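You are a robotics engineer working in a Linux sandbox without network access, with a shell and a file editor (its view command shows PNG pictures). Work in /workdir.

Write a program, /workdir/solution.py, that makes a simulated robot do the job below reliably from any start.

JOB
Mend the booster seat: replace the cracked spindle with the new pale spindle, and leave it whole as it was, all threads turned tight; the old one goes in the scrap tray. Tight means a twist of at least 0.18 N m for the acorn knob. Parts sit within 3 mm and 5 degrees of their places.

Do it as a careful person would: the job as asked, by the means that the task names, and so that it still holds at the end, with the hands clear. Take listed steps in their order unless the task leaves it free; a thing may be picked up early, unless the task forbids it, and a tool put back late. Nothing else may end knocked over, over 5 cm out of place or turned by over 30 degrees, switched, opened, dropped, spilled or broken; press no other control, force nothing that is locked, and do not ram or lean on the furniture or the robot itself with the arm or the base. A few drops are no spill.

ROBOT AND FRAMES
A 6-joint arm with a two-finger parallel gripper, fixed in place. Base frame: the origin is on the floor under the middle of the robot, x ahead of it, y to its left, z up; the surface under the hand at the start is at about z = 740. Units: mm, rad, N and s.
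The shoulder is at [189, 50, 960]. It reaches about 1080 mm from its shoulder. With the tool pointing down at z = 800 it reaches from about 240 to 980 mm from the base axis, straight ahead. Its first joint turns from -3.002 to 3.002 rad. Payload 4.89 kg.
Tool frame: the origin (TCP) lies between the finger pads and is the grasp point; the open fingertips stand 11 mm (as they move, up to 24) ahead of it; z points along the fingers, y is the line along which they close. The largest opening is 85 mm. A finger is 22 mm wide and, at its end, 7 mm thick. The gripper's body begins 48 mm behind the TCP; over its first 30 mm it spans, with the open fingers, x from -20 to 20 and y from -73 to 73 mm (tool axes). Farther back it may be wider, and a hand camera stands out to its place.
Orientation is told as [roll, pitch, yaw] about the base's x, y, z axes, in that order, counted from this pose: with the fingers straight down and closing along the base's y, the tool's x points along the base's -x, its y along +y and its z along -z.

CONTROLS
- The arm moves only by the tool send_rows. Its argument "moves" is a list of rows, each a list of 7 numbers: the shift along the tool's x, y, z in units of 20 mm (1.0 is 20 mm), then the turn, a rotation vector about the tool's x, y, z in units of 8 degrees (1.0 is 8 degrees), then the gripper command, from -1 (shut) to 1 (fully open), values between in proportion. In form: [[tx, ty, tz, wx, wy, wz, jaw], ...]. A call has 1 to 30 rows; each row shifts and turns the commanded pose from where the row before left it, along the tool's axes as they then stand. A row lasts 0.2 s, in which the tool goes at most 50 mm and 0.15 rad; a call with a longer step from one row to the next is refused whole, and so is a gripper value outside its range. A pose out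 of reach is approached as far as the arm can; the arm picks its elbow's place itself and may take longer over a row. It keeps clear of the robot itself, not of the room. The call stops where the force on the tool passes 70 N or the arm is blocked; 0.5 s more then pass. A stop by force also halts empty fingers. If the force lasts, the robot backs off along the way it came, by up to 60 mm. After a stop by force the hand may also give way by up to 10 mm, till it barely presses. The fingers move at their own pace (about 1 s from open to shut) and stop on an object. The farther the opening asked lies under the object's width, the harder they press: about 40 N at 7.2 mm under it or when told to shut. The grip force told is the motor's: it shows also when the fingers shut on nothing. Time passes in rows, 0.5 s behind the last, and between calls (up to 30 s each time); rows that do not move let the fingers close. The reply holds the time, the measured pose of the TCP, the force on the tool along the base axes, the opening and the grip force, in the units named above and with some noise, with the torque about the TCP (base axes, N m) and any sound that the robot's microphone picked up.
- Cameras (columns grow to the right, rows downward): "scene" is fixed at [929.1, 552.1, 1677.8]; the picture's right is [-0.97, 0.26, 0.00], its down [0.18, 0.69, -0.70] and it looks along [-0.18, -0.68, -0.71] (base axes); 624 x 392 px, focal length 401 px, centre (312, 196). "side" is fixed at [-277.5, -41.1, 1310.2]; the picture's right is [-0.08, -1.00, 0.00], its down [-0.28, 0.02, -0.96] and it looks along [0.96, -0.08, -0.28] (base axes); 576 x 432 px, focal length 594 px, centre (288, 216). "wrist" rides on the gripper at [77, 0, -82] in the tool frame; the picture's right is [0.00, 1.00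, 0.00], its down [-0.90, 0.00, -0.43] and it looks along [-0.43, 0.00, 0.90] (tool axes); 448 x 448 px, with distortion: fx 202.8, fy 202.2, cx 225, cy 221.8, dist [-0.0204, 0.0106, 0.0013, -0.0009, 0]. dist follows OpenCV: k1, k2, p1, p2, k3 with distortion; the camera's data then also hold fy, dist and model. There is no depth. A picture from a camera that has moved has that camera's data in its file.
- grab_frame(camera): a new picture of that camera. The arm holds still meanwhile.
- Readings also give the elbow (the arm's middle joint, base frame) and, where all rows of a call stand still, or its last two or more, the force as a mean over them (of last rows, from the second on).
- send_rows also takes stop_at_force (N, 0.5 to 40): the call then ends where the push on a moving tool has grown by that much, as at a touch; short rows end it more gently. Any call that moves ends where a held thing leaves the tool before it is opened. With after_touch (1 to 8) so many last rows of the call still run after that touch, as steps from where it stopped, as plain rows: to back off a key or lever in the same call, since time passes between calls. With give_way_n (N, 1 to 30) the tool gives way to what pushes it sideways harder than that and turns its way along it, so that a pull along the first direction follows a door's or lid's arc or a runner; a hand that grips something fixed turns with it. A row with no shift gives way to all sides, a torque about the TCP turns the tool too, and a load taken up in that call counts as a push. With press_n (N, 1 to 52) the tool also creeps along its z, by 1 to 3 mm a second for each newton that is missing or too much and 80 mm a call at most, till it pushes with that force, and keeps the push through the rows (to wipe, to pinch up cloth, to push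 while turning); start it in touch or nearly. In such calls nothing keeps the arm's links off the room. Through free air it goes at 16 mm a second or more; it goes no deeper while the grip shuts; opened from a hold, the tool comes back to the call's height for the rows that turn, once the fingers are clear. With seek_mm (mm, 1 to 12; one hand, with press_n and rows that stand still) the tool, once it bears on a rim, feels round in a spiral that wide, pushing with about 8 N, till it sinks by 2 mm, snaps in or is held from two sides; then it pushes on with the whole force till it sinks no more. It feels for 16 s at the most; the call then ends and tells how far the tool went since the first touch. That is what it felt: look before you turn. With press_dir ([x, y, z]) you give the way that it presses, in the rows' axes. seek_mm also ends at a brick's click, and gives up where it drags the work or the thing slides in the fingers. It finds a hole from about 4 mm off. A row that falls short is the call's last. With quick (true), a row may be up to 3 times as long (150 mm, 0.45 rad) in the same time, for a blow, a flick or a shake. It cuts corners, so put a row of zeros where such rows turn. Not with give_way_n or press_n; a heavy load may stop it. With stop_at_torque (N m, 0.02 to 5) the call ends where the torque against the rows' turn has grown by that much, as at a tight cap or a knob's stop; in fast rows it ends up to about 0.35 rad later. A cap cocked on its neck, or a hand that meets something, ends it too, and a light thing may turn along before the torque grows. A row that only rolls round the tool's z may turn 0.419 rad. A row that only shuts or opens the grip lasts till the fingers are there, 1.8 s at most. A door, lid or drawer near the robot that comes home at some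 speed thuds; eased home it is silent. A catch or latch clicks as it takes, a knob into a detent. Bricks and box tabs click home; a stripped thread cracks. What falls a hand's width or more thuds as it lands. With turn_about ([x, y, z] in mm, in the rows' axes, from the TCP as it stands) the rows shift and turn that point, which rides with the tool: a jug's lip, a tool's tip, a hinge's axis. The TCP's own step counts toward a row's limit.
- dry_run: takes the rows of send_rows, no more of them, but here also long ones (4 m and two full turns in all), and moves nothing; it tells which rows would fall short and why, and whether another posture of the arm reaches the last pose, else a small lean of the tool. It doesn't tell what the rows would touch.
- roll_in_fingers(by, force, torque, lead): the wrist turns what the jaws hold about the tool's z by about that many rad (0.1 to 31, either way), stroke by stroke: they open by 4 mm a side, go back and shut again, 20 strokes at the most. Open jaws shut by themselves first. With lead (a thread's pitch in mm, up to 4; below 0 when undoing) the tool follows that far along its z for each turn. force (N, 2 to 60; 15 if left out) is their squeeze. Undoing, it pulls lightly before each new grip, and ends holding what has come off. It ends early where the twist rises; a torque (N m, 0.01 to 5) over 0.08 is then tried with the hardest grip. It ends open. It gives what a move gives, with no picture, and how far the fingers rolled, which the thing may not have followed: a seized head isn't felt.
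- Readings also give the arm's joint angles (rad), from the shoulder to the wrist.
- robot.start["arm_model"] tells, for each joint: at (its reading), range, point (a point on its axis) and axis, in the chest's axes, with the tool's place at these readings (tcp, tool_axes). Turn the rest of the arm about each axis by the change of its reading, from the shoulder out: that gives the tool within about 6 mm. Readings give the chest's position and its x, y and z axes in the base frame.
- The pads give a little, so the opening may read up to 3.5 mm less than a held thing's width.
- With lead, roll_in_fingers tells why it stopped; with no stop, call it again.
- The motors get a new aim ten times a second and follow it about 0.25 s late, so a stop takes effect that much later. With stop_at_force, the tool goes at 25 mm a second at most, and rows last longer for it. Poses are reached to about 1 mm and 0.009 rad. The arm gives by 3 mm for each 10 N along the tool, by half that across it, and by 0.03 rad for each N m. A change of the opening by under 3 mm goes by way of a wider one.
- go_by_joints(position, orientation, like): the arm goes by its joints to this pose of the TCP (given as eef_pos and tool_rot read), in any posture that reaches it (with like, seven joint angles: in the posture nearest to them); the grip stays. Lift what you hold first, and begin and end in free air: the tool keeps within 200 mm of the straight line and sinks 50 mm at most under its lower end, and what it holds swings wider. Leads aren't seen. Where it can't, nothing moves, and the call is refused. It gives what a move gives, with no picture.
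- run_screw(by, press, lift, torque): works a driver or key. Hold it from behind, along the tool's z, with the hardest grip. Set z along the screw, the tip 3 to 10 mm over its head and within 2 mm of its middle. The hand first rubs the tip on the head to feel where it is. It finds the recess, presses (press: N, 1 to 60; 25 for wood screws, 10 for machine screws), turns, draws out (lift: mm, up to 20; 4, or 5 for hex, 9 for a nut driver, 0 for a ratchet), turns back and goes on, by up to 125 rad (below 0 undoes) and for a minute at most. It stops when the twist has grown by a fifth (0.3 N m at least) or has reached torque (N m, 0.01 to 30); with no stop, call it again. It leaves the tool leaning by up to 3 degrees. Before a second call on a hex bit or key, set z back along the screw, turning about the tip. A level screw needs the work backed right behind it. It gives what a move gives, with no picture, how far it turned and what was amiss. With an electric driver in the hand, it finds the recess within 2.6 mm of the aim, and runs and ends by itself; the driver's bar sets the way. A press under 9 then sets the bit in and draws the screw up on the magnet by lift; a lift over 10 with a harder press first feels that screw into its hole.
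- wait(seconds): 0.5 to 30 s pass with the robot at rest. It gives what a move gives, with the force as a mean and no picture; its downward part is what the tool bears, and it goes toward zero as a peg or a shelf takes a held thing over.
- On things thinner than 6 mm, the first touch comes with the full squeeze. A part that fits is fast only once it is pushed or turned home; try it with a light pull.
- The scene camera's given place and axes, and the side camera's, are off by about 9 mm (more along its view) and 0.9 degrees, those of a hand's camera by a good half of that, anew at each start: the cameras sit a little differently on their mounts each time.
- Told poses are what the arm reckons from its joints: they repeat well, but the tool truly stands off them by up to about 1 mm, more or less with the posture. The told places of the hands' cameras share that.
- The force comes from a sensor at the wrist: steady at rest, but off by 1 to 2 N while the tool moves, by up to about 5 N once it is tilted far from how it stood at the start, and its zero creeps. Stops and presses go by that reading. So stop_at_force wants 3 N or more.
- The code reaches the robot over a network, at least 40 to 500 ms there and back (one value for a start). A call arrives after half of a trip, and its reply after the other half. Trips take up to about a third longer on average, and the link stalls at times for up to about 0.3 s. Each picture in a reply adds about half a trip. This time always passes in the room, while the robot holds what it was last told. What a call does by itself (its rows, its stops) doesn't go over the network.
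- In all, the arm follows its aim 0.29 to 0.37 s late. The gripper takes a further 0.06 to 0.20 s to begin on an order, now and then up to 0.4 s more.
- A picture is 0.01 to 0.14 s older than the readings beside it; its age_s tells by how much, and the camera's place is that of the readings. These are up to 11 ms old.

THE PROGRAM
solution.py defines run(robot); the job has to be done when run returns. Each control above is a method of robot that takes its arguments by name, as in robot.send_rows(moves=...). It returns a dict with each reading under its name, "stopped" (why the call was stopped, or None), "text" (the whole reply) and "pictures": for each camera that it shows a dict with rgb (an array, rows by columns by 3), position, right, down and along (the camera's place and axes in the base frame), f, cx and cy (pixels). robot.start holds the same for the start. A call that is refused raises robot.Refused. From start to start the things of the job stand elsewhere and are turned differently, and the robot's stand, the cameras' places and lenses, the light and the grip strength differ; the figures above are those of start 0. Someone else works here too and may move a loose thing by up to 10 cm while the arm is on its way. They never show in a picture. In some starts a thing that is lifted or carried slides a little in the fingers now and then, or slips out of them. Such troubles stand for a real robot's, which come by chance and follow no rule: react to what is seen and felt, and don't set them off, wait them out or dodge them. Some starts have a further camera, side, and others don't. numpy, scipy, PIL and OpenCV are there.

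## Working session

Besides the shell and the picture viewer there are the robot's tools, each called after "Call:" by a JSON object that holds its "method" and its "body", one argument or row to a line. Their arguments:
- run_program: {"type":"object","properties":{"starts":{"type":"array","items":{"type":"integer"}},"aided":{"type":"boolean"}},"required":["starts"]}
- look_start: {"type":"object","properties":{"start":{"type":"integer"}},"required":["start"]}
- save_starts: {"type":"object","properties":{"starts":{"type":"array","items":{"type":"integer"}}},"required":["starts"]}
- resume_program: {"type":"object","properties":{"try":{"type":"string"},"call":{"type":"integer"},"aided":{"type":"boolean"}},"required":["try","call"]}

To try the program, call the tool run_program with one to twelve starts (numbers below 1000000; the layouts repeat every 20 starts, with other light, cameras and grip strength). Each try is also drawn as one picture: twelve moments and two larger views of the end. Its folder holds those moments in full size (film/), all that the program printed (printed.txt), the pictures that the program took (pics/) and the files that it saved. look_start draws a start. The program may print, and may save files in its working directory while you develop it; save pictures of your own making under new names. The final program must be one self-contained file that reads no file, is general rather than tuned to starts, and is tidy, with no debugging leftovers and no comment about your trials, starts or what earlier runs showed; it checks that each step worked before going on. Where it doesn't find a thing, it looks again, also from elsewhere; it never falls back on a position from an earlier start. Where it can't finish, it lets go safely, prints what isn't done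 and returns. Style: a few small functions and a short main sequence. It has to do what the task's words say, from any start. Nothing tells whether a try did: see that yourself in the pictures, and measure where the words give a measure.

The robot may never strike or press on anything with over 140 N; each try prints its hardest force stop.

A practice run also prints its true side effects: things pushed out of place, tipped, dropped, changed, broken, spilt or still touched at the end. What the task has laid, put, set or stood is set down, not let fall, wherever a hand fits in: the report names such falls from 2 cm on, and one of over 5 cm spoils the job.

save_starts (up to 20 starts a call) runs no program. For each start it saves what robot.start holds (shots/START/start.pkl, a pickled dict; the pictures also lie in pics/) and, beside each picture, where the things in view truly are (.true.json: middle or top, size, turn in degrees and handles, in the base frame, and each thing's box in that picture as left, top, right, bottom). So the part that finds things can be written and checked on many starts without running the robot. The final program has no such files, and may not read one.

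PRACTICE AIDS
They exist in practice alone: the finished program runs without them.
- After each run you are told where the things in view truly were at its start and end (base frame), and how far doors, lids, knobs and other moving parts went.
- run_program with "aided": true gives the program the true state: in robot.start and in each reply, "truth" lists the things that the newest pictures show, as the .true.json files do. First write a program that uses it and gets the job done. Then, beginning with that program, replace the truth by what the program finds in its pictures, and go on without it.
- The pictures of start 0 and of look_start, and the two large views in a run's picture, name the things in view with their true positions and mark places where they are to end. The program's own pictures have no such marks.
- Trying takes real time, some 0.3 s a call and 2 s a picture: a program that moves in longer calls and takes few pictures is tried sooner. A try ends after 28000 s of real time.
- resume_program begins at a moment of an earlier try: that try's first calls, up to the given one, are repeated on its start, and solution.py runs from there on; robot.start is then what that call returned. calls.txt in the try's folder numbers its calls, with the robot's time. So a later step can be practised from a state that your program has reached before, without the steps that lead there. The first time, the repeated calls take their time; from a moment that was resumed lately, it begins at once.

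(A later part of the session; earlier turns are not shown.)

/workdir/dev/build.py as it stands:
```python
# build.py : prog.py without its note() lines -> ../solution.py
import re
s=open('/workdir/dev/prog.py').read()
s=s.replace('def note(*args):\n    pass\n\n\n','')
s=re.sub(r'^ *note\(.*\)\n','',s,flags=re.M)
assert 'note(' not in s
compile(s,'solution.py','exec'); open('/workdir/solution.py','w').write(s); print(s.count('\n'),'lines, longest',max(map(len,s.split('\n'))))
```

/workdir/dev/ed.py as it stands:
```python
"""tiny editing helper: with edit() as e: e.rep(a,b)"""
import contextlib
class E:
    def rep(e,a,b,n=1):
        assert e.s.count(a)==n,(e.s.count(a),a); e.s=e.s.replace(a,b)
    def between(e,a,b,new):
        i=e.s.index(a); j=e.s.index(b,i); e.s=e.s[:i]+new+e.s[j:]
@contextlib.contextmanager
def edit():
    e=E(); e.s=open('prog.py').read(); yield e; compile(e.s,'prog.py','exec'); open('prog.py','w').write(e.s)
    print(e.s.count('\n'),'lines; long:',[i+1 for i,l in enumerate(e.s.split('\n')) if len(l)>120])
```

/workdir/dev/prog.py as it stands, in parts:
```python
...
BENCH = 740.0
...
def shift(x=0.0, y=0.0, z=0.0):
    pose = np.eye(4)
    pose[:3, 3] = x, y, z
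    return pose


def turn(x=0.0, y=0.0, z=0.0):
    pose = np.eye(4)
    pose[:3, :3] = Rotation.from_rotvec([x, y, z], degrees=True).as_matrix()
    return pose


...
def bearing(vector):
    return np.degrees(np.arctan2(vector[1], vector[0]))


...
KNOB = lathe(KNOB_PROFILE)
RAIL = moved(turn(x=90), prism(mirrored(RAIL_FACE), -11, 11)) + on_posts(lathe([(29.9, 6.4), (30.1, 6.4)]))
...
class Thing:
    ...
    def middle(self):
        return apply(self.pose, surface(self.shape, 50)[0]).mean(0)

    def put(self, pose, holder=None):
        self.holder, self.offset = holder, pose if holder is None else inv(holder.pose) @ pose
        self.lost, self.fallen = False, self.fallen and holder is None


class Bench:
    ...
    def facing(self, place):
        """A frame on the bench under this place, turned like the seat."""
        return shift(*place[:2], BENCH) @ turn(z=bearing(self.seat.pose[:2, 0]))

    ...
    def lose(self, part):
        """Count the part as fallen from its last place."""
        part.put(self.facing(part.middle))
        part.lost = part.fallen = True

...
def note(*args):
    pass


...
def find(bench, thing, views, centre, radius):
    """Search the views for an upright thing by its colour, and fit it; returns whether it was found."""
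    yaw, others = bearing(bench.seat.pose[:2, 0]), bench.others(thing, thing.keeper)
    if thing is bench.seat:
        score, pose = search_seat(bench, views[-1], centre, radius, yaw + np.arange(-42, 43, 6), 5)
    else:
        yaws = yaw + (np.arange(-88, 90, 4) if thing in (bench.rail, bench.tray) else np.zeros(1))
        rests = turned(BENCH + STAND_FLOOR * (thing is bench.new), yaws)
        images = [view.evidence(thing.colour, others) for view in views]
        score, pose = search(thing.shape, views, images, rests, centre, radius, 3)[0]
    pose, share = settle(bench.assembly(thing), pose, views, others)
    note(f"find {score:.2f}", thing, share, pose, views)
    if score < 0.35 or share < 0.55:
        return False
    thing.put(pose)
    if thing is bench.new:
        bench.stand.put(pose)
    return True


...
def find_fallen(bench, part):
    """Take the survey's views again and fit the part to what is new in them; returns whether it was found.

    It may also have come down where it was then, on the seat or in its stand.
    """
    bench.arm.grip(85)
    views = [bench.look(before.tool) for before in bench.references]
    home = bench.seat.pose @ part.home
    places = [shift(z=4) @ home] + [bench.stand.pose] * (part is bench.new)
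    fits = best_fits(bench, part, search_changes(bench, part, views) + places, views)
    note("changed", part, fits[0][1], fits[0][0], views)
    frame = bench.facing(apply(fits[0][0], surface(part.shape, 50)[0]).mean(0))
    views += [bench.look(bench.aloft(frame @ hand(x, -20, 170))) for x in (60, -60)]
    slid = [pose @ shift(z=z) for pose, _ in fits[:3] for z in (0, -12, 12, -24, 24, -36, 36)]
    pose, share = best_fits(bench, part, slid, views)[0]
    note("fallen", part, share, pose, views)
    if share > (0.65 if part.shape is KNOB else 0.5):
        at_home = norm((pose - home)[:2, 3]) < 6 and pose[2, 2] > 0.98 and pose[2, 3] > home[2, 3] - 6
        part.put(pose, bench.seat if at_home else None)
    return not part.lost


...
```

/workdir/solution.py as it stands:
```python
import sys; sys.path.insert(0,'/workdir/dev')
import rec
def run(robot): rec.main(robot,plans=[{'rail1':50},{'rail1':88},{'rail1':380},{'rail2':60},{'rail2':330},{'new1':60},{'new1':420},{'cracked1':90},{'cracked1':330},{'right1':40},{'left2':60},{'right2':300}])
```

Call:
{"method": "run_program", "body": {
  "starts": [0,2,3,4,6,7,9,11,13,17,32,34],
  "aided": true
}}

```text
start 0: the program ran to its end; ended at 914 s after 404 calls; force stops 0; side effects: none; picture: runs/027_start0/film.png
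truly, at the start (base frame, mm): dark spindle middle [729.0, -145.0, 875.0], turned -135.0 degrees; pale spindle middle [541.0, -445.0, 825.0], turned -127.0 degrees; dark spindle middle [670.0, -204.0, 875.0], turned -135.0 degrees; dark spindle middle [640.0, -234.0, 875.0], turned -135.0 degrees; comb rail middle [684.0, -190.0, 964.0], turned -135.0 degrees; acorn knob middle [759.0, -115.0, 986.0], turned -135.0 degrees; acorn knob middle [610.0, -264.0, 986.0], turned -135.0 degrees; cracked spindle middle [699.0, -175.0, 875.0], turned -135.0 degrees; scrap top [891.0, 42.0, 744.0], turned -133.0 degrees
truly, at the end (base frame, mm): dark spindle middle [729.0, -145.0, 875.0], turned -135.0 degrees; pale spindle middle [699.0, -175.0, 875.0], turned -127.0 degrees; dark spindle middle [669.0, -205.0, 875.0], turned -135.0 degrees; dark spindle middle [639.0, -234.0, 875.0], turned -135.0 degrees; comb rail middle [684.0, -190.0, 964.0], turned -135.0 degrees; acorn knob middle [759.0, -116.0, 986.0], turned 163.0 degrees; acorn knob middle [610.0, -264.0, 986.0], turned 152.0 degrees; cracked spindle middle [890.0, 43.0, 752.0], turned -41.0 degrees; scrap top [889.0, 44.0, 744.0], turned -132.0 degrees; booster seat middle [628.0, -134.0, 860.0], turned -135.0 degrees; scrap tray middle [889.0, 44.0, 752.0], turned -132.0 degrees; leaflet middle [1040.0, -105.0, 873.0], turned -146.0 degrees
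plan {'rail2': 330}
 DROP rail2 call 230 [348. -68. 308.]
put_on_rail: the held thing left the tool
The seat is mended and the cracked spindle lies in the tray.
calls 404 real 1214

start 2: the program ran to its end; ended at 902 s after 383 calls; force stops 0; side effects: none; picture: runs/027_start2/film.png
truly, at the start (base frame, mm): dark spindle middle [800.0, -216.0, 875.0], turned -135.0 degrees; pale spindle middle [591.0, -393.0, 825.0], turned -123.0 degrees; dark spindle middle [740.0, -275.0, 875.0], turned -135.0 degrees; dark spindle middle [711.0, -305.0, 875.0], turned -135.0 degrees; comb rail middle [755.0, -260.0, 964.0], turned -135.0 degrees; acorn knob middle [829.0, -186.0, 986.0], turned -135.0 degrees; acorn knob middle [681.0, -334.0, 986.0], turned -135.0 degrees; cracked spindle middle [770.0, -245.0, 875.0], turned -135.0 degrees; scrap top [962.0, -28.0, 744.0], turned -133.0 degrees
truly, at the end (base frame, mm): dark spindle middle [800.0, -218.0, 875.0], turned -135.0 degrees; pale spindle middle [770.0, -247.0, 875.0], turned -122.0 degrees; dark spindle middle [741.0, -277.0, 875.0], turned -135.0 degrees; dark spindle middle [711.0, -306.0, 875.0], turned -135.0 degrees; comb rail middle [755.0, -262.0, 964.0], turned -135.0 degrees; acorn knob middle [830.0, -188.0, 986.0], turned 161.0 degrees; acorn knob middle [681.0, -336.0, 986.0], turned 150.0 degrees; cracked spindle middle [974.0, -55.0, 752.0], turned 151.0 degrees; scrap top [960.0, -26.0, 744.0], turned -132.0 degrees; booster seat middle [700.0, -206.0, 860.0], turned -135.0 degrees; scrap tray middle [960.0, -26.0, 752.0], turned -132.0 degrees; spindle stand middle [591.0, -393.0, 752.0], turned -123.0 degrees
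plan {'cracked1': 90}
 DROP cracked1 call 168 [-21. -79. 212.]
scrap_cracked_spindle: the held thing left the tool
The seat is mended and the cracked spindle lies in the tray.
calls 383 real 1179

start 3: the program ran to its end; ended at 979 s after 404 calls; force stops 0; side effects: none; picture: runs/027_start3/film.png
truly, at the start (base frame, mm): dark spindle middle [694.0, -251.0, 875.0], turned -135.0 degrees; pale spindle middle [451.0, -464.0, 825.0], turned -120.0 degrees; dark spindle middle [634.0, -310.0, 875.0], turned -135.0 degrees; dark spindle middle [605.0, -340.0, 875.0], turned -135.0 degrees; comb rail middle [649.0, -296.0, 964.0], turned -135.0 degrees; acorn knob middle [723.0, -221.0, 986.0], turned -135.0 degrees; acorn knob middle [575.0, -370.0, 986.0], turned -135.0 degrees; cracked spindle middle [664.0, -281.0, 875.0], turned -135.0 degrees; scrap top [856.0, -64.0, 744.0], turned -133.0 degrees
truly, at the end (base frame, mm): dark spindle middle [695.0, -252.0, 875.0], turned -135.0 degrees; pale spindle middle [665.0, -282.0, 875.0], turned -121.0 degrees; dark spindle middle [635.0, -312.0, 875.0], turned -135.0 degrees; dark spindle middle [606.0, -342.0, 875.0], turned -135.0 degrees; comb rail middle [651.0, -297.0, 964.0], turned -135.0 degrees; acorn knob middle [725.0, -223.0, 986.0], turned -40.0 degrees; acorn knob middle [576.0, -371.0, 986.0], turned -23.0 degrees; cracked spindle middle [855.0, -59.0, 752.0], turned -43.0 degrees; scrap top [856.0, -64.0, 744.0], turned -133.0 degrees; booster seat middle [595.0, -241.0, 860.0], turned -135.0 degrees; scrap tray middle [856.0, -64.0, 752.0], turned -133.0 degrees; spindle stand middle [451.0, -464.0, 752.0], turned -120.0 degrees
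plan {'rail1': 50}
 DROP rail1 call 145 [  1.  -0. 284.]
take_off_rail: the rail has slipped out of the fingers
The seat is mended and the cracked spindle lies in the tray.
calls 404 real 1320

start 4: the program ran to its end; ended at 922 s after 420 calls; force stops 0; side effects: none; picture: runs/027_start4/film.png
truly, at the start (base frame, mm): dark spindle middle [729.0, -145.0, 875.0], turned -135.0 degrees; pale spindle middle [503.0, -442.0, 825.0], turned -137.0 degrees; dark spindle middle [670.0, -204.0, 875.0], turned -135.0 degrees; dark spindle middle [640.0, -234.0, 875.0], turned -135.0 degrees; comb rail middle [684.0, -190.0, 964.0], turned -135.0 degrees; acorn knob middle [759.0, -115.0, 986.0], turned -135.0 degrees; acorn knob middle [610.0, -264.0, 986.0], turned -135.0 degrees; cracked spindle middle [699.0, -175.0, 875.0], turned -135.0 degrees; scrap top [891.0, 42.0, 744.0], turned -133.0 degrees
truly, at the end (base frame, mm): dark spindle middle [728.0, -147.0, 875.0], turned -135.0 degrees; pale spindle middle [697.0, -176.0, 875.0], turned -58.0 degrees; dark spindle middle [668.0, -206.0, 875.0], turned -135.0 degrees; dark spindle middle [638.0, -235.0, 875.0], turned -135.0 degrees; comb rail middle [683.0, -191.0, 964.0], turned -135.0 degrees; acorn knob middle [757.0, -117.0, 986.0], turned 154.0 degrees; acorn knob middle [608.0, -265.0, 986.0], turned 151.0 degrees; cracked spindle middle [894.0, 42.0, 752.0], turned -40.0 degrees; scrap top [890.0, 44.0, 744.0], turned -132.0 degrees; booster seat middle [627.0, -135.0, 860.0], turned -135.0 degrees; scrap tray middle [890.0, 44.0, 752.0], turned -132.0 degrees
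plan {'new1': 420}
 DROP new1 call 202 [161.   1. 412.]
insert_new_spindle: the held thing left the tool
The seat is mended and the cracked spindle lies in the tray.
calls 420 real 1198

start 6: the program ran to its end; ended at 1002 s after 431 calls; force stops 0; side effects: none; picture: runs/027_start6/film.png
truly, at the start (base frame, mm): dark spindle middle [623.0, -180.0, 875.0], turned -135.0 degrees; pale spindle middle [457.0, -397.0, 825.0], turned -162.0 degrees; dark spindle middle [564.0, -240.0, 875.0], turned -135.0 degrees; dark spindle middle [534.0, -269.0, 875.0], turned -135.0 degrees; comb rail middle [578.0, -225.0, 964.0], turned -135.0 degrees; acorn knob middle [653.0, -150.0, 986.0], turned -135.0 degrees; acorn knob middle [504.0, -299.0, 986.0], turned -135.0 degrees; cracked spindle middle [593.0, -210.0, 875.0], turned -135.0 degrees; scrap top [785.0, 7.0, 744.0], turned -133.0 degrees
truly, at the end (base frame, mm): dark spindle middle [624.0, -180.0, 875.0], turned -120.0 degrees; pale spindle middle [594.0, -209.0, 875.0], turned -160.0 degrees; dark spindle middle [564.0, -239.0, 875.0], turned -140.0 degrees; dark spindle middle [535.0, -269.0, 875.0], turned -135.0 degrees; comb rail middle [579.0, -224.0, 964.0], turned -135.0 degrees; acorn knob middle [653.0, -150.0, 986.0], turned 153.0 degrees; acorn knob middle [505.0, -299.0, 986.0], turned 84.0 degrees; cracked spindle middle [788.0, 7.0, 752.0], turned -43.0 degrees; scrap top [785.0, 7.0, 744.0], turned -133.0 degrees; booster seat middle [523.0, -169.0, 860.0], turned -135.0 degrees; scrap tray middle [785.0, 7.0, 752.0], turned -133.0 degrees; spindle stand middle [457.0, -397.0, 752.0], turned -162.0 degrees; leaflet middle [908.0, -234.0, 873.0], turned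 -137.0 degrees
plan {'rail1': 88}
 DROP rail1 call 147 [ 33.  -0. 310.]
take_off_rail: the held thing left the tool
The seat is mended and the cracked spindle lies in the tray.
calls 431 real 1352

start 7: the program ran to its end; ended at 427 s after 223 calls; force stops 0; side effects: bs cracked on the floor; bs cracked was dropped, not set down; picture: runs/027_start7/film.png
truly, at the start (base frame, mm): dark spindle middle [729.0, -286.0, 875.0], turned -135.0 degrees; pale spindle middle [660.0, -505.0, 825.0], turned -155.0 degrees; dark spindle middle [670.0, -346.0, 875.0], turned -135.0 degrees; dark spindle middle [640.0, -375.0, 875.0], turned -135.0 degrees; comb rail middle [685.0, -331.0, 964.0], turned -135.0 degrees; acorn knob middle [759.0, -257.0, 986.0], turned -135.0 degrees; acorn knob middle [610.0, -405.0, 986.0], turned -135.0 degrees; cracked spindle middle [699.0, -316.0, 875.0], turned -135.0 degrees; scrap top [891.0, -99.0, 744.0], turned -133.0 degrees; booster seat middle [629.0, -275.0, 860.0], turned -135.0 degrees
truly, at the end (base frame, mm): dark spindle middle [729.0, -286.0, 875.0], turned -135.0 degrees; pale spindle middle [660.0, -505.0, 825.0], turned -155.0 degrees; dark spindle middle [670.0, -345.0, 875.0], turned -135.0 degrees; dark spindle middle [640.0, -375.0, 875.0], turned -135.0 degrees; comb rail middle [434.0, -571.0, 765.0], turned 140.0 degrees; acorn knob middle [514.0, -481.0, 757.0], turned 10.0 degrees; acorn knob middle [424.0, -421.0, 757.0], turned 32.0 degrees; cracked spindle middle [284.0, 72.0, 8.0], turned -121.0 degrees; scrap top [891.0, -99.0, 744.0], turned -133.0 degrees; scrap tray middle [891.0, -99.0, 752.0], turned -133.0 degrees; leaflet middle [1062.0, -254.0, 873.0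], turned -147.0 degrees; booster seat middle [629.0, -275.0, 860.0], turned -135.0 degrees
plan {'cracked1': 330}
 DROP cracked1 call 171 [-94. -81. 396.]
scrap_cracked_spindle: the held thing left the tool
scrap_cracked_spindle: there is no room for the hand
scrap_cracked_spindle: there is no room for the hand
scrap_cracked_spindle: there is no room for the hand
scrap_cracked_spindle: there is no room for the hand
scrap_cracked_spindle: there is no room for the hand
Not done: scrap cracked spindle, insert new spindle, put on rail, screw on left knob, screw on right knob, check the seat
calls 223 real 567

start 9: the program ran to its end; ended at 934 s after 440 calls; force stops 0; side effects: none; picture: runs/027_start9/film.png
truly, at the start (base frame, mm): dark spindle middle [764.0, -180.0, 875.0], turned -135.0 degrees; pale spindle middle [590.0, -486.0, 825.0], turned -168.0 degrees; dark spindle middle [705.0, -240.0, 875.0], turned -135.0 degrees; dark spindle middle [675.0, -269.0, 875.0], turned -135.0 degrees; comb rail middle [720.0, -225.0, 964.0], turned -135.0 degrees; acorn knob middle [794.0, -150.0, 986.0], turned -135.0 degrees; acorn knob middle [646.0, -299.0, 986.0], turned -135.0 degrees; cracked spindle middle [735.0, -210.0, 875.0], turned -135.0 degrees; scrap top [926.0, 7.0, 744.0], turned -133.0 degrees
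truly, at the end (base frame, mm): dark spindle middle [764.0, -178.0, 875.0], turned -134.0 degrees; pale spindle middle [734.0, -208.0, 875.0], turned 179.0 degrees; dark spindle middle [705.0, -238.0, 875.0], turned -134.0 degrees; dark spindle middle [676.0, -268.0, 875.0], turned -134.0 degrees; comb rail middle [720.0, -223.0, 964.0], turned -134.0 degrees; acorn knob middle [793.0, -148.0, 986.0], turned -165.0 degrees; acorn knob middle [647.0, -298.0, 986.0], turned 154.0 degrees; cracked spindle middle [934.0, 2.0, 752.0], turned -42.0 degrees; scrap top [925.0, 9.0, 744.0], turned -132.0 degrees; booster seat middle [664.0, -168.0, 860.0], turned -134.0 degrees; scrap tray middle [925.0, 9.0, 752.0], turned -132.0 degrees
plan {'right1': 40}
 DROP right1 call 70 [105.   0. 316.]
take_off_knobs: the held thing left the tool
The seat is mended and the cracked spindle lies in the tray.
calls 440 real 1275

start 11: the program ran to its end; ended at 878 s after 402 calls; force stops 0; side effects: bs finial1 on the floor; picture: runs/027_start11/film.png
truly, at the start (base frame, mm): dark spindle middle [764.0, -322.0, 875.0], turned -135.0 degrees; pale spindle middle [527.0, -502.0, 825.0], turned -163.0 degrees; dark spindle middle [705.0, -381.0, 875.0], turned -135.0 degrees; dark spindle middle [675.0, -411.0, 875.0], turned -135.0 degrees; comb rail middle [720.0, -366.0, 964.0], turned -135.0 degrees; acorn knob middle [794.0, -292.0, 986.0], turned -135.0 degrees; acorn knob middle [646.0, -440.0, 986.0], turned -135.0 degrees; cracked spindle middle [735.0, -351.0, 875.0], turned -135.0 degrees; scrap top [926.0, -134.0, 744.0], turned -133.0 degrees
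truly, at the end (base frame, mm): dark spindle middle [765.0, -321.0, 875.0], turned -135.0 degrees; pale spindle middle [735.0, -351.0, 876.0], turned -162.0 degrees; dark spindle middle [706.0, -381.0, 875.0], turned -135.0 degrees; dark spindle middle [676.0, -411.0, 875.0], turned -135.0 degrees; comb rail middle [721.0, -366.0, 964.0], turned -135.0 degrees; acorn knob middle [861.0, -196.0, 14.0], turned 25.0 degrees; acorn knob middle [451.0, -416.0, 757.0], turned 30.0 degrees; cracked spindle middle [940.0, -146.0, 752.0], turned 155.0 degrees; scrap top [925.0, -133.0, 744.0], turned -132.0 degrees; booster seat middle [664.0, -310.0, 860.0], turned -135.0 degrees; leaflet middle [1026.0, -357.0, 873.0], turned -116.0 degrees; scrap tray middle [925.0, -133.0, 752.0], turned -132.0 degrees; spindle stand middle [527.0, -502.0, 752.0], turned -163.0 degrees
plan {'left2': 60}
 DROP left2 call 258 [-220. -149.  129.]
screw_on_left_knob: the held thing left the tool
screw_on_left_knob: the fallen left knob was not found
screw_on_left_knob: the fallen left knob was not found
screw_on_left_knob: the left knob is not where it was
screw_on_left_knob: the fallen left knob was not found
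screw_on_left_knob: the left knob is not where it was
Not done: screw on left knob, screw on right knob, check the seat
calls 402 real 980

start 13: the program ran to its end; ended at 856 s after 362 calls; force stops 0; side effects: none; picture: runs/027_start13/film.png
truly, at the start (base frame, mm): dark spindle middle [764.0, -251.0, 875.0], turned -135.0 degrees; pale spindle middle [516.0, -427.0, 825.0], turned -153.0 degrees; dark spindle middle [705.0, -310.0, 875.0], turned -135.0 degrees; dark spindle middle [675.0, -340.0, 875.0], turned -135.0 degrees; comb rail middle [720.0, -295.0, 964.0], turned -135.0 degrees; acorn knob middle [794.0, -221.0, 986.0], turned -135.0 degrees; acorn knob middle [646.0, -370.0, 986.0], turned -135.0 degrees; cracked spindle middle [735.0, -281.0, 875.0], turned -135.0 degrees; scrap top [926.0, -63.0, 744.0], turned -133.0 degrees
truly, at the end (base frame, mm): dark spindle middle [764.0, -253.0, 875.0], turned -135.0 degrees; pale spindle middle [734.0, -282.0, 876.0], turned -153.0 degrees; dark spindle middle [705.0, -312.0, 875.0], turned -135.0 degrees; dark spindle middle [675.0, -341.0, 875.0], turned -135.0 degrees; comb rail middle [720.0, -297.0, 964.0], turned -135.0 degrees; acorn knob middle [794.0, -223.0, 986.0], turned 158.0 degrees; acorn knob middle [517.0, -310.0, 754.0], turned -33.0 degrees; cracked spindle middle [948.0, -83.0, 752.0], turned 161.0 degrees; scrap top [925.0, -62.0, 744.0], turned -132.0 degrees
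plan {'right2': 300}
 DROP right2 call 317 [ 253. -129.  316.]
screw_on_right_knob: the held thing left the tool
screw_on_right_knob: there is no room for the hand
screw_on_right_knob: there is no room for the hand
screw_on_right_knob: there is no room for the hand
screw_on_right_knob: there is no room for the hand
screw_on_right_knob: there is no room for the hand
Not done: screw on right knob, check the seat
calls 362 real 1046

start 17: the program ran to its end; ended at 844 s after 402 calls; force stops 0; side effects: none; picture: runs/027_start17/film.png
truly, at the start (base frame, mm): dark spindle middle [623.0, -251.0, 875.0], turned -135.0 degrees; pale spindle middle [430.0, -546.0, 825.0], turned -106.0 degrees; dark spindle middle [564.0, -310.0, 875.0], turned -135.0 degrees; dark spindle middle [534.0, -340.0, 875.0], turned -135.0 degrees; comb rail middle [578.0, -296.0, 964.0], turned -135.0 degrees; acorn knob middle [653.0, -221.0, 986.0], turned -135.0 degrees; acorn knob middle [504.0, -370.0, 986.0], turned -135.0 degrees; cracked spindle middle [593.0, -281.0, 875.0], turned -135.0 degrees; scrap top [785.0, -64.0, 744.0], turned -133.0 degrees; booster seat middle [523.0, -240.0, 860.0], turned -135.0 degrees
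truly, at the end (base frame, mm): dark spindle middle [623.0, -251.0, 875.0], turned -135.0 degrees; pale spindle middle [593.0, -280.0, 875.0], turned -106.0 degrees; dark spindle middle [564.0, -310.0, 875.0], turned -135.0 degrees; dark spindle middle [534.0, -340.0, 875.0], turned -135.0 degrees; comb rail middle [578.0, -295.0, 964.0], turned 45.0 degrees; acorn knob middle [653.0, -221.0, 986.0], turned 156.0 degrees; acorn knob middle [505.0, -370.0, 986.0], turned 151.0 degrees; cracked spindle middle [787.0, -63.0, 752.0], turned -43.0 degrees; scrap top [785.0, -64.0, 744.0], turned -133.0 degrees; booster seat middle [523.0, -240.0, 860.0], turned -135.0 degrees; scrap tray middle [785.0, -64.0, 752.0], turned -133.0 degrees
plan {'rail2': 60}
 DROP rail2 call 229 [-333. -147.  126.]
put_on_rail: the held thing left the tool
The seat is mended and the cracked spindle lies in the tray.
calls 402 real 1175

start 32: the program ran to its end; ended at 920 s after 407 calls; force stops 0; side effects: none; picture: runs/027_start32/film.png
truly, at the start (base frame, mm): dark spindle middle [870.0, -215.0, 875.0], turned -135.0 degrees; pale spindle middle [629.0, -387.0, 825.0], turned -105.0 degrees; dark spindle middle [811.0, -275.0, 875.0], turned -135.0 degrees; dark spindle middle [781.0, -305.0, 875.0], turned -135.0 degrees; comb rail middle [826.0, -260.0, 964.0], turned -135.0 degrees; acorn knob middle [900.0, -186.0, 986.0], turned -135.0 degrees; acorn knob middle [752.0, -334.0, 986.0], turned -135.0 degrees; cracked spindle middle [841.0, -245.0, 875.0], turned -135.0 degrees; scrap top [1032.0, -28.0, 744.0], turned -133.0 degrees
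truly, at the end (base frame, mm): dark spindle middle [871.0, -216.0, 875.0], turned -135.0 degrees; pale spindle middle [841.0, -246.0, 875.0], turned -104.0 degrees; dark spindle middle [812.0, -275.0, 875.0], turned -135.0 degrees; dark spindle middle [782.0, -305.0, 875.0], turned -135.0 degrees; comb rail middle [827.0, -261.0, 964.0], turned -135.0 degrees; acorn knob middle [901.0, -186.0, 986.0], turned 162.0 degrees; acorn knob middle [752.0, -335.0, 986.0], turned 152.0 degrees; cracked spindle middle [1049.0, -50.0, 752.0], turned -68.0 degrees; scrap top [1030.0, -26.0, 744.0], turned -134.0 degrees; booster seat middle [771.0, -205.0, 860.0], turned -135.0 degrees; scrap tray middle [1030.0, -26.0, 752.0], turned -134.0 degrees; spindle stand middle [629.0, -387.0, 752.0], turned -105.0 degrees
plan {'rail1': 380}
 DROP rail1 call 147 [302.  51. 309.]
take_off_rail: the held thing left the tool
The seat is mended and the cracked spindle lies in the tray.
calls 407 real 1261

start 34: the program ran to its end; ended at 968 s after 413 calls; force stops 0; side effects: none; picture: runs/027_start34/film.png
truly, at the start (base frame, mm): dark spindle middle [800.0, -216.0, 875.0], turned -135.0 degrees; pale spindle middle [666.0, -479.0, 825.0], turned -132.0 degrees; dark spindle middle [740.0, -275.0, 875.0], turned -135.0 degrees; dark spindle middle [711.0, -305.0, 875.0], turned -135.0 degrees; comb rail middle [755.0, -260.0, 964.0], turned -135.0 degrees; acorn knob middle [829.0, -186.0, 986.0], turned -135.0 degrees; acorn knob middle [681.0, -334.0, 986.0], turned -135.0 degrees; cracked spindle middle [770.0, -245.0, 875.0], turned -135.0 degrees; scrap top [962.0, -28.0, 744.0], turned -133.0 degrees; booster seat middle [699.0, -204.0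, 860.0], turned -135.0 degrees
truly, at the end (base frame, mm): dark spindle middle [799.0, -216.0, 875.0], turned -135.0 degrees; pale spindle middle [769.0, -246.0, 875.0], turned -102.0 degrees; dark spindle middle [740.0, -276.0, 875.0], turned -135.0 degrees; dark spindle middle [710.0, -306.0, 875.0], turned -135.0 degrees; comb rail middle [755.0, -261.0, 964.0], turned -135.0 degrees; acorn knob middle [829.0, -187.0, 986.0], turned 156.0 degrees; acorn knob middle [681.0, -336.0, 986.0], turned 149.0 degrees; cracked spindle middle [985.0, -44.0, 752.0], turned -46.0 degrees; scrap top [960.0, -27.0, 744.0], turned -132.0 degrees; booster seat middle [699.0, -205.0, 860.0], turned -135.0 degrees; scrap tray middle [960.0, -27.0, 752.0], turned -132.0 degrees; spindle stand middle [666.0, -479.0, 752.0], turned -132.0 degrees
plan {'new1': 60}
 DROP new1 call 206 [218.  90. 236.]
insert_new_spindle: the held thing left the tool
The seat is mended and the cracked spindle lies in the tray.
calls 413 real 1239
```

```bash
cd /workdir/dev; python3 - <<'E'
from ed import edit
with edit() as e:
    e.rep("        part.put(self.facing(part.middle))\n","        part.put(shift(*part.middle[:2], BENCH) @ turn(z=bearing(part.pose[:2, 0])))\n")
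    e.rep('''    note("fallen", part, share, pose, views)
    if share > (0.65 if part.shape is KNOB else 0.5):
''','''    note("fallen", part, share, pose, views)
    if part.shape is RAIL and pose[:3, 0] @ part.pose[:3, 0] < 0:
        pose = pose @ turn(z=180)
    if share > (0.65 if part.shape is KNOB else 0.5):
''')
    e.rep('''    It may also have come down where it was then, on the seat or in its stand.
''','''    It may also have come down where it was then, on the seat or in its stand. The rail, whose ends look alike, is
    taken to have turned as little as possible.
''')
    e.rep('''    yaw, others = bearing(bench.seat.pose[:2, 0]), bench.others(thing, thing.keeper)
''','''    yaw = bearing((thing if thing is bench.rail else bench.seat).pose[:2, 0])
    others = bench.others(thing, thing.keeper)
''')
E
cp prog.py prog_v10.py; python3 build.py
```

```text
1367 lines; long: []
1349 lines, longest 120
```

Call:
{"method": "run_program", "body": {
  "starts": [40,41,42,43,44,45,46,47,48,50,52,54]
}}

```text
start 40: the program ran to its end; ended at 911 s after 396 calls; force stops 0; side effects: none; picture: runs/028_start40/film.png
truly, at the start (base frame, mm): dark spindle middle [729.0, -145.0, 875.0], turned -135.0 degrees; pale spindle middle [541.0, -445.0, 825.0], turned -127.0 degrees; dark spindle middle [670.0, -204.0, 875.0], turned -135.0 degrees; dark spindle middle [640.0, -234.0, 875.0], turned -135.0 degrees; comb rail middle [684.0, -190.0, 964.0], turned -135.0 degrees; acorn knob middle [759.0, -115.0, 986.0], turned -135.0 degrees; acorn knob middle [610.0, -264.0, 986.0], turned -135.0 degrees; cracked spindle middle [699.0, -175.0, 875.0], turned -135.0 degrees; scrap top [891.0, 42.0, 744.0], turned -133.0 degrees
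truly, at the end (base frame, mm): dark spindle middle [727.0, -146.0, 875.0], turned -135.0 degrees; pale spindle middle [697.0, -176.0, 875.0], turned -124.0 degrees; dark spindle middle [667.0, -205.0, 875.0], turned -135.0 degrees; dark spindle middle [637.0, -234.0, 875.0], turned -135.0 degrees; comb rail middle [682.0, -190.0, 964.0], turned -135.0 degrees; acorn knob middle [757.0, -117.0, 986.0], turned 150.0 degrees; acorn knob middle [608.0, -264.0, 986.0], turned 60.0 degrees; cracked spindle middle [898.0, 40.0, 752.0], turned -41.0 degrees; scrap top [890.0, 44.0, 744.0], turned -132.0 degrees; booster seat middle [627.0, -134.0, 860.0], turned -135.0 degrees; scrap tray middle [890.0, 44.0, 752.0], turned -132.0 degrees; leaflet middle [1040.0, -105.0, 873.0], turned -146.0 degrees
screw_on_right_knob: the right knob is not between the fingers
The seat is mended and the cracked spindle lies in the tray.

start 41: the program ran to its end; ended at 816 s after 363 calls; force stops 0; side effects: none; picture: runs/028_start41/film.png
truly, at the start (base frame, mm): dark spindle middle [694.0, -180.0, 875.0], turned -135.0 degrees; pale spindle middle [396.0, -358.0, 825.0], turned -102.0 degrees; dark spindle middle [634.0, -240.0, 875.0], turned -135.0 degrees; dark spindle middle [605.0, -269.0, 875.0], turned -135.0 degrees; comb rail middle [649.0, -225.0, 964.0], turned -135.0 degrees; acorn knob middle [723.0, -151.0, 986.0], turned -135.0 degrees; acorn knob middle [575.0, -299.0, 986.0], turned -135.0 degrees; cracked spindle middle [664.0, -210.0, 875.0], turned -135.0 degrees; scrap top [856.0, 7.0, 744.0], turned -133.0 degrees
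truly, at the end (base frame, mm): dark spindle middle [694.0, -181.0, 875.0], turned -135.0 degrees; pale spindle middle [664.0, -211.0, 875.0], turned -101.0 degrees; dark spindle middle [634.0, -241.0, 875.0], turned -135.0 degrees; dark spindle middle [605.0, -270.0, 875.0], turned -135.0 degrees; comb rail middle [649.0, -226.0, 964.0], turned -135.0 degrees; acorn knob middle [724.0, -152.0, 986.0], turned 147.0 degrees; acorn knob middle [575.0, -300.0, 986.0], turned 153.0 degrees; cracked spindle middle [855.0, 8.0, 752.0], turned -43.0 degrees; scrap top [856.0, 7.0, 744.0], turned -133.0 degrees; booster seat middle [593.0, -170.0, 860.0], turned -135.0 degrees; scrap tray middle [856.0, 7.0, 752.0], turned -133.0 degrees; spindle stand middle [396.0, -358.0, 752.0], turned -102.0 degrees
The seat is mended and the cracked spindle lies in the tray.

start 42: the program ran to its end; ended at 828 s after 367 calls; force stops 0; side effects: none; picture: runs/028_start42/film.png
truly, at the start (base frame, mm): dark spindle middle [800.0, -216.0, 875.0], turned -135.0 degrees; pale spindle middle [591.0, -393.0, 825.0], turned -123.0 degrees; dark spindle middle [740.0, -275.0, 875.0], turned -135.0 degrees; dark spindle middle [711.0, -305.0, 875.0], turned -135.0 degrees; comb rail middle [755.0, -260.0, 964.0], turned -135.0 degrees; acorn knob middle [829.0, -186.0, 986.0], turned -135.0 degrees; acorn knob middle [681.0, -334.0, 986.0], turned -135.0 degrees; cracked spindle middle [770.0, -245.0, 875.0], turned -135.0 degrees; scrap top [962.0, -28.0, 744.0], turned -133.0 degrees
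truly, at the end (base frame, mm): dark spindle middle [799.0, -216.0, 875.0], turned -135.0 degrees; pale spindle middle [769.0, -245.0, 875.0], turned -122.0 degrees; dark spindle middle [739.0, -275.0, 875.0], turned -135.0 degrees; dark spindle middle [709.0, -305.0, 875.0], turned -135.0 degrees; comb rail middle [754.0, -261.0, 964.0], turned -135.0 degrees; acorn knob middle [829.0, -186.0, 986.0], turned 149.0 degrees; acorn knob middle [680.0, -334.0, 986.0], turned 153.0 degrees; cracked spindle middle [972.0, -39.0, 752.0], turned -41.0 degrees; scrap top [960.0, -26.0, 744.0], turned -132.0 degrees; booster seat middle [699.0, -204.0, 860.0], turned -135.0 degrees; scrap tray middle [960.0, -26.0, 752.0], turned -132.0 degrees; spindle stand middle [591.0, -393.0, 752.0], turned -123.0 degrees
The seat is mended and the cracked spindle lies in the tray.

start 43: the program ran to its end; ended at 955 s after 425 calls; force stops 0; side effects: none; picture: runs/028_start43/film.png
truly, at the start (base frame, mm): dark spindle middle [694.0, -251.0, 875.0], turned -135.0 degrees; pale spindle middle [451.0, -463.0, 825.0], turned -120.0 degrees; dark spindle middle [634.0, -310.0, 875.0], turned -135.0 degrees; dark spindle middle [605.0, -340.0, 875.0], turned -135.0 degrees; comb rail middle [649.0, -295.0, 964.0], turned -135.0 degrees; acorn knob middle [723.0, -221.0, 986.0], turned -135.0 degrees; acorn knob middle [575.0, -370.0, 986.0], turned -135.0 degrees; cracked spindle middle [664.0, -281.0, 875.0], turned -135.0 degrees; scrap top [856.0, -63.0, 744.0], turned -133.0 degrees
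truly, at the end (base frame, mm): dark spindle middle [695.0, -250.0, 875.0], turned -135.0 degrees; pale spindle middle [666.0, -280.0, 875.0], turned -120.0 degrees; dark spindle middle [636.0, -310.0, 875.0], turned -135.0 degrees; dark spindle middle [607.0, -339.0, 875.0], turned -135.0 degrees; comb rail middle [651.0, -295.0, 964.0], turned -135.0 degrees; acorn knob middle [725.0, -220.0, 986.0], turned 73.0 degrees; acorn knob middle [577.0, -369.0, 986.0], turned 100.0 degrees; cracked spindle middle [855.0, -62.0, 752.0], turned -44.0 degrees; scrap top [856.0, -64.0, 744.0], turned -133.0 degrees; booster seat middle [595.0, -239.0, 860.0], turned -135.0 degrees; scrap tray middle [856.0, -64.0, 752.0], turned -133.0 degrees; spindle stand middle [451.0, -463.0, 752.0], turned -120.0 degrees
take_off_rail: stopped in row 4: the held thing left the tool; the commanded pose is now the measured one
put_on_rail: stopped in row 7: the held thing left the tool; the commanded pose is now the measured one
The seat is mended and the cracked spindle lies in the tray.

start 44: the program ran to its end; ended at 843 s after 397 calls; force stops 0; side effects: none; picture: runs/028_start44/film.png
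truly, at the start (base frame, mm): dark spindle middle [729.0, -145.0, 875.0], turned -135.0 degrees; pale spindle middle [503.0, -442.0, 825.0], turned -137.0 degrees; dark spindle middle [670.0, -204.0, 875.0], turned -135.0 degrees; dark spindle middle [640.0, -234.0, 875.0], turned -135.0 degrees; comb rail middle [685.0, -189.0, 964.0], turned -135.0 degrees; acorn knob middle [759.0, -115.0, 986.0], turned -135.0 degrees; acorn knob middle [610.0, -264.0, 986.0], turned -135.0 degrees; cracked spindle middle [699.0, -175.0, 875.0], turned -135.0 degrees; scrap top [891.0, 43.0, 744.0], turned -133.0 degrees
truly, at the end (base frame, mm): dark spindle middle [729.0, -146.0, 875.0], turned -135.0 degrees; pale spindle middle [699.0, -176.0, 875.0], turned -29.0 degrees; dark spindle middle [669.0, -205.0, 875.0], turned -135.0 degrees; dark spindle middle [640.0, -235.0, 875.0], turned -135.0 degrees; comb rail middle [684.0, -190.0, 964.0], turned -135.0 degrees; acorn knob middle [758.0, -116.0, 986.0], turned 150.0 degrees; acorn knob middle [610.0, -265.0, 986.0], turned -34.0 degrees; cracked spindle middle [896.0, 41.0, 752.0], turned -41.0 degrees; scrap top [889.0, 44.0, 744.0], turned -132.0 degrees; booster seat middle [628.0, -135.0, 860.0], turned -135.0 degrees; scrap tray middle [889.0, 44.0, 752.0], turned -132.0 degrees
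insert_new_spindle: the new spindle has slipped out of the fingers
The seat is mended and the cracked spindle lies in the tray.

start 45: the program ran to its end; ended at 829 s after 364 calls; force stops 0; side effects: none; picture: runs/028_start45/film.png
truly, at the start (base frame, mm): dark spindle middle [800.0, -216.0, 875.0], turned -135.0 degrees; pale spindle middle [583.0, -485.0, 825.0], turned -127.0 degrees; dark spindle middle [740.0, -275.0, 875.0], turned -135.0 degrees; dark spindle middle [711.0, -305.0, 875.0], turned -135.0 degrees; comb rail middle [755.0, -260.0, 964.0], turned -135.0 degrees; acorn knob middle [829.0, -186.0, 986.0], turned -135.0 degrees; acorn knob middle [681.0, -334.0, 986.0], turned -135.0 degrees; cracked spindle middle [770.0, -245.0, 875.0], turned -135.0 degrees; scrap top [962.0, -28.0, 744.0], turned -133.0 degrees
truly, at the end (base frame, mm): dark spindle middle [799.0, -216.0, 875.0], turned -135.0 degrees; pale spindle middle [770.0, -245.0, 875.0], turned -126.0 degrees; dark spindle middle [740.0, -275.0, 875.0], turned -135.0 degrees; dark spindle middle [711.0, -305.0, 875.0], turned -135.0 degrees; comb rail middle [755.0, -261.0, 964.0], turned -135.0 degrees; acorn knob middle [829.0, -186.0, 986.0], turned 155.0 degrees; acorn knob middle [681.0, -335.0, 986.0], turned 152.0 degrees; cracked spindle middle [986.0, -42.0, 752.0], turned 150.0 degrees; scrap top [960.0, -26.0, 744.0], turned -132.0 degrees; booster seat middle [699.0, -205.0, 860.0], turned -135.0 degrees; scrap tray middle [960.0, -26.0, 752.0], turned -132.0 degrees
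The seat is mended and the cracked spindle lies in the tray.

start 46: the program ran to its end; ended at 781 s after 367 calls; force stops 0; side effects: none; picture: runs/028_start46/film.png
truly, at the start (base frame, mm): dark spindle middle [623.0, -180.0, 875.0], turned -135.0 degrees; pale spindle middle [457.0, -397.0, 825.0], turned -162.0 degrees; dark spindle middle [564.0, -240.0, 875.0], turned -135.0 degrees; dark spindle middle [534.0, -269.0, 875.0], turned -135.0 degrees; comb rail middle [578.0, -225.0, 964.0], turned -135.0 degrees; acorn knob middle [653.0, -150.0, 986.0], turned -135.0 degrees; acorn knob middle [504.0, -299.0, 986.0], turned -135.0 degrees; cracked spindle middle [593.0, -210.0, 875.0], turned -135.0 degrees; scrap top [785.0, 7.0, 744.0], turned -133.0 degrees; booster seat middle [523.0, -169.0, 860.0], turned -135.0 degrees; spindle stand middle [457.0, -397.0, 752.0], turned -162.0 degrees
truly, at the end (base frame, mm): dark spindle middle [623.0, -181.0, 875.0], turned -135.0 degrees; pale spindle middle [593.0, -210.0, 875.0], turned -161.0 degrees; dark spindle middle [563.0, -240.0, 875.0], turned -135.0 degrees; dark spindle middle [533.0, -270.0, 875.0], turned -135.0 degrees; comb rail middle [578.0, -225.0, 964.0], turned -135.0 degrees; acorn knob middle [653.0, -151.0, 986.0], turned 157.0 degrees; acorn knob middle [504.0, -299.0, 986.0], turned 147.0 degrees; cracked spindle middle [782.0, 14.0, 752.0], turned -43.0 degrees; scrap top [785.0, 7.0, 744.0], turned -133.0 degrees; booster seat middle [522.0, -169.0, 860.0], turned -135.0 degrees; scrap tray middle [785.0, 7.0, 752.0], turned -133.0 degrees; spindle stand middle [457.0, -397.0, 752.0], turned -162.0 degrees; leaflet middle [908.0, -234.0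, 873.0], turned -137.0 degrees
The seat is mended and the cracked spindle lies in the tray.

start 47: the program ran to its end; ended at 793 s after 375 calls; force stops 0; side effects: none; picture: runs/028_start47/film.png
truly, at the start (base frame, mm): dark spindle middle [729.0, -286.0, 875.0], turned -135.0 degrees; pale spindle middle [660.0, -505.0, 825.0], turned -155.0 degrees; dark spindle middle [670.0, -346.0, 875.0], turned -135.0 degrees; dark spindle middle [640.0, -375.0, 875.0], turned -135.0 degrees; comb rail middle [685.0, -331.0, 964.0], turned -135.0 degrees; acorn knob middle [759.0, -257.0, 986.0], turned -135.0 degrees; acorn knob middle [610.0, -405.0, 986.0], turned -135.0 degrees; cracked spindle middle [699.0, -316.0, 875.0], turned -135.0 degrees; scrap top [891.0, -99.0, 744.0], turned -133.0 degrees
truly, at the end (base frame, mm): dark spindle middle [728.0, -286.0, 875.0], turned -135.0 degrees; pale spindle middle [699.0, -316.0, 875.0], turned 160.0 degrees; dark spindle middle [669.0, -346.0, 875.0], turned -135.0 degrees; dark spindle middle [639.0, -376.0, 875.0], turned -135.0 degrees; comb rail middle [684.0, -331.0, 964.0], turned -135.0 degrees; acorn knob middle [758.0, -257.0, 986.0], turned 157.0 degrees; acorn knob middle [610.0, -405.0, 986.0], turned -119.0 degrees; cracked spindle middle [894.0, -97.0, 752.0], turned -41.0 degrees; scrap top [890.0, -98.0, 744.0], turned -132.0 degrees; booster seat middle [628.0, -275.0, 860.0], turned -135.0 degrees; scrap tray middle [890.0, -98.0, 752.0], turned -132.0 degrees; spindle stand middle [660.0, -505.0, 752.0], turned -155.0 degrees
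screw_on_right_knob: the right knob is not where it was
The seat is mended and the cracked spindle lies in the tray.

start 48: the program ran to its end; ended at 885 s after 366 calls; force stops 0; side effects: none; picture: runs/028_start48/film.png
truly, at the start (base frame, mm): dark spindle middle [658.0, -216.0, 875.0], turned -135.0 degrees; pale spindle middle [462.0, -399.0, 825.0], turned -149.0 degrees; dark spindle middle [599.0, -275.0, 875.0], turned -135.0 degrees; dark spindle middle [569.0, -305.0, 875.0], turned -135.0 degrees; comb rail middle [614.0, -260.0, 964.0], turned -135.0 degrees; acorn knob middle [688.0, -186.0, 986.0], turned -135.0 degrees; acorn knob middle [540.0, -334.0, 986.0], turned -135.0 degrees; cracked spindle middle [629.0, -245.0, 875.0], turned -135.0 degrees; scrap top [820.0, -28.0, 744.0], turned -133.0 degrees
truly, at the end (base frame, mm): dark spindle middle [658.0, -219.0, 875.0], turned -135.0 degrees; pale spindle middle [628.0, -248.0, 875.0], turned -150.0 degrees; dark spindle middle [598.0, -278.0, 875.0], turned -135.0 degrees; dark spindle middle [569.0, -308.0, 875.0], turned -135.0 degrees; comb rail middle [613.0, -264.0, 964.0], turned -135.0 degrees; acorn knob middle [687.0, -189.0, 986.0], turned -79.0 degrees; acorn knob middle [539.0, -338.0, 986.0], turned 74.0 degrees; cracked spindle middle [817.0, -27.0, 752.0], turned -42.0 degrees; scrap top [820.0, -28.0, 744.0], turned -133.0 degrees; booster seat middle [557.0, -207.0, 860.0], turned -135.0 degrees; scrap tray middle [820.0, -28.0, 752.0], turned -133.0 degrees; spindle stand middle [462.0, -399.0, 752.0], turned -149.0 degrees; leaflet middle [969.0, -206.0, 873.0], turned -150.0 degrees
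The seat is mended and the cracked spindle lies in the tray.

start 50: the program ran to its end; ended at 777 s after 368 calls; force stops 0; side effects: none; picture: runs/028_start50/film.png
truly, at the start (base frame, mm): dark spindle middle [835.0, -251.0, 875.0], turned -135.0 degrees; pale spindle middle [623.0, -442.0, 825.0], turned -164.0 degrees; dark spindle middle [776.0, -310.0, 875.0], turned -135.0 degrees; dark spindle middle [746.0, -340.0, 875.0], turned -135.0 degrees; comb rail middle [791.0, -295.0, 964.0], turned -135.0 degrees; acorn knob middle [865.0, -221.0, 986.0], turned -135.0 degrees; acorn knob middle [716.0, -370.0, 986.0], turned -135.0 degrees; cracked spindle middle [805.0, -281.0, 875.0], turned -135.0 degrees; scrap top [997.0, -63.0, 744.0], turned -133.0 degrees
truly, at the end (base frame, mm): dark spindle middle [835.0, -251.0, 875.0], turned -135.0 degrees; pale spindle middle [804.0, -281.0, 875.0], turned -164.0 degrees; dark spindle middle [775.0, -310.0, 875.0], turned -135.0 degrees; dark spindle middle [745.0, -340.0, 875.0], turned -135.0 degrees; comb rail middle [790.0, -296.0, 964.0], turned -135.0 degrees; acorn knob middle [864.0, -222.0, 986.0], turned 152.0 degrees; acorn knob middle [715.0, -370.0, 986.0], turned 151.0 degrees; cracked spindle middle [1012.0, -82.0, 752.0], turned 142.0 degrees; scrap top [996.0, -62.0, 744.0], turned -134.0 degrees; booster seat middle [734.0, -240.0, 860.0], turned -135.0 degrees; scrap tray middle [996.0, -62.0, 752.0], turned -134.0 degrees; spindle stand middle [623.0, -442.0, 752.0], turned -164.0 degrees
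The seat is mended and the cracked spindle lies in the tray.

start 52: the program ran to its end; ended at 908 s after 413 calls; force stops 0; side effects: none; picture: runs/028_start52/film.png
truly, at the start (base frame, mm): dark spindle middle [870.0, -215.0, 875.0], turned -135.0 degrees; pale spindle middle [629.0, -387.0, 825.0], turned -105.0 degrees; dark spindle middle [811.0, -275.0, 875.0], turned -135.0 degrees; dark spindle middle [781.0, -305.0, 875.0], turned -135.0 degrees; comb rail middle [826.0, -260.0, 964.0], turned -135.0 degrees; acorn knob middle [900.0, -186.0, 986.0], turned -135.0 degrees; acorn knob middle [752.0, -334.0, 986.0], turned -135.0 degrees; cracked spindle middle [841.0, -245.0, 875.0], turned -135.0 degrees; scrap top [1032.0, -28.0, 744.0], turned -133.0 degrees
truly, at the end (base frame, mm): dark spindle middle [872.0, -217.0, 875.0], turned -135.0 degrees; pale spindle middle [843.0, -246.0, 875.0], turned -105.0 degrees; dark spindle middle [813.0, -276.0, 875.0], turned -135.0 degrees; dark spindle middle [783.0, -306.0, 875.0], turned -135.0 degrees; comb rail middle [828.0, -261.0, 964.0], turned -135.0 degrees; acorn knob middle [902.0, -187.0, 986.0], turned -171.0 degrees; acorn knob middle [753.0, -335.0, 986.0], turned -138.0 degrees; cracked spindle middle [1051.0, -49.0, 752.0], turned -55.0 degrees; scrap top [1030.0, -26.0, 744.0], turned -134.0 degrees; booster seat middle [772.0, -205.0, 860.0], turned -135.0 degrees; scrap tray middle [1030.0, -26.0, 752.0], turned -134.0 degrees; spindle stand middle [629.0, -388.0, 752.0], turned -105.0 degrees
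scrap_cracked_spindle: the cracked spindle is not in the tray
screw_on_left_knob: the left knob is not between the fingers
The seat is mended and the cracked spindle lies in the tray.

start 54: the program ran to its end; ended at 896 s after 363 calls; force stops 0; side effects: none; picture: runs/028_start54/film.png
truly, at the start (base frame, mm): dark spindle middle [800.0, -216.0, 875.0], turned -135.0 degrees; pale spindle middle [666.0, -479.0, 825.0], turned -132.0 degrees; dark spindle middle [740.0, -275.0, 875.0], turned -135.0 degrees; dark spindle middle [711.0, -305.0, 875.0], turned -135.0 degrees; comb rail middle [755.0, -260.0, 964.0], turned -135.0 degrees; acorn knob middle [829.0, -186.0, 986.0], turned -135.0 degrees; acorn knob middle [681.0, -334.0, 986.0], turned -135.0 degrees; cracked spindle middle [770.0, -245.0, 875.0], turned -135.0 degrees; scrap top [962.0, -28.0, 744.0], turned -133.0 degrees
truly, at the end (base frame, mm): dark spindle middle [801.0, -217.0, 875.0], turned -135.0 degrees; pale spindle middle [771.0, -246.0, 875.0], turned -132.0 degrees; dark spindle middle [741.0, -276.0, 875.0], turned -135.0 degrees; dark spindle middle [711.0, -305.0, 875.0], turned -135.0 degrees; comb rail middle [756.0, -261.0, 964.0], turned -135.0 degrees; acorn knob middle [830.0, -187.0, 986.0], turned 150.0 degrees; acorn knob middle [681.0, -335.0, 986.0], turned 85.0 degrees; cracked spindle middle [984.0, -46.0, 752.0], turned 149.0 degrees; scrap top [960.0, -26.0, 744.0], turned -132.0 degrees; booster seat middle [700.0, -205.0, 860.0], turned -135.0 degrees; scrap tray middle [960.0, -26.0, 752.0], turned -132.0 degrees; spindle stand middle [666.0, -479.0, 752.0], turned -132.0 degrees
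The seat is mended and the cracked spindle lies in the tray.
```

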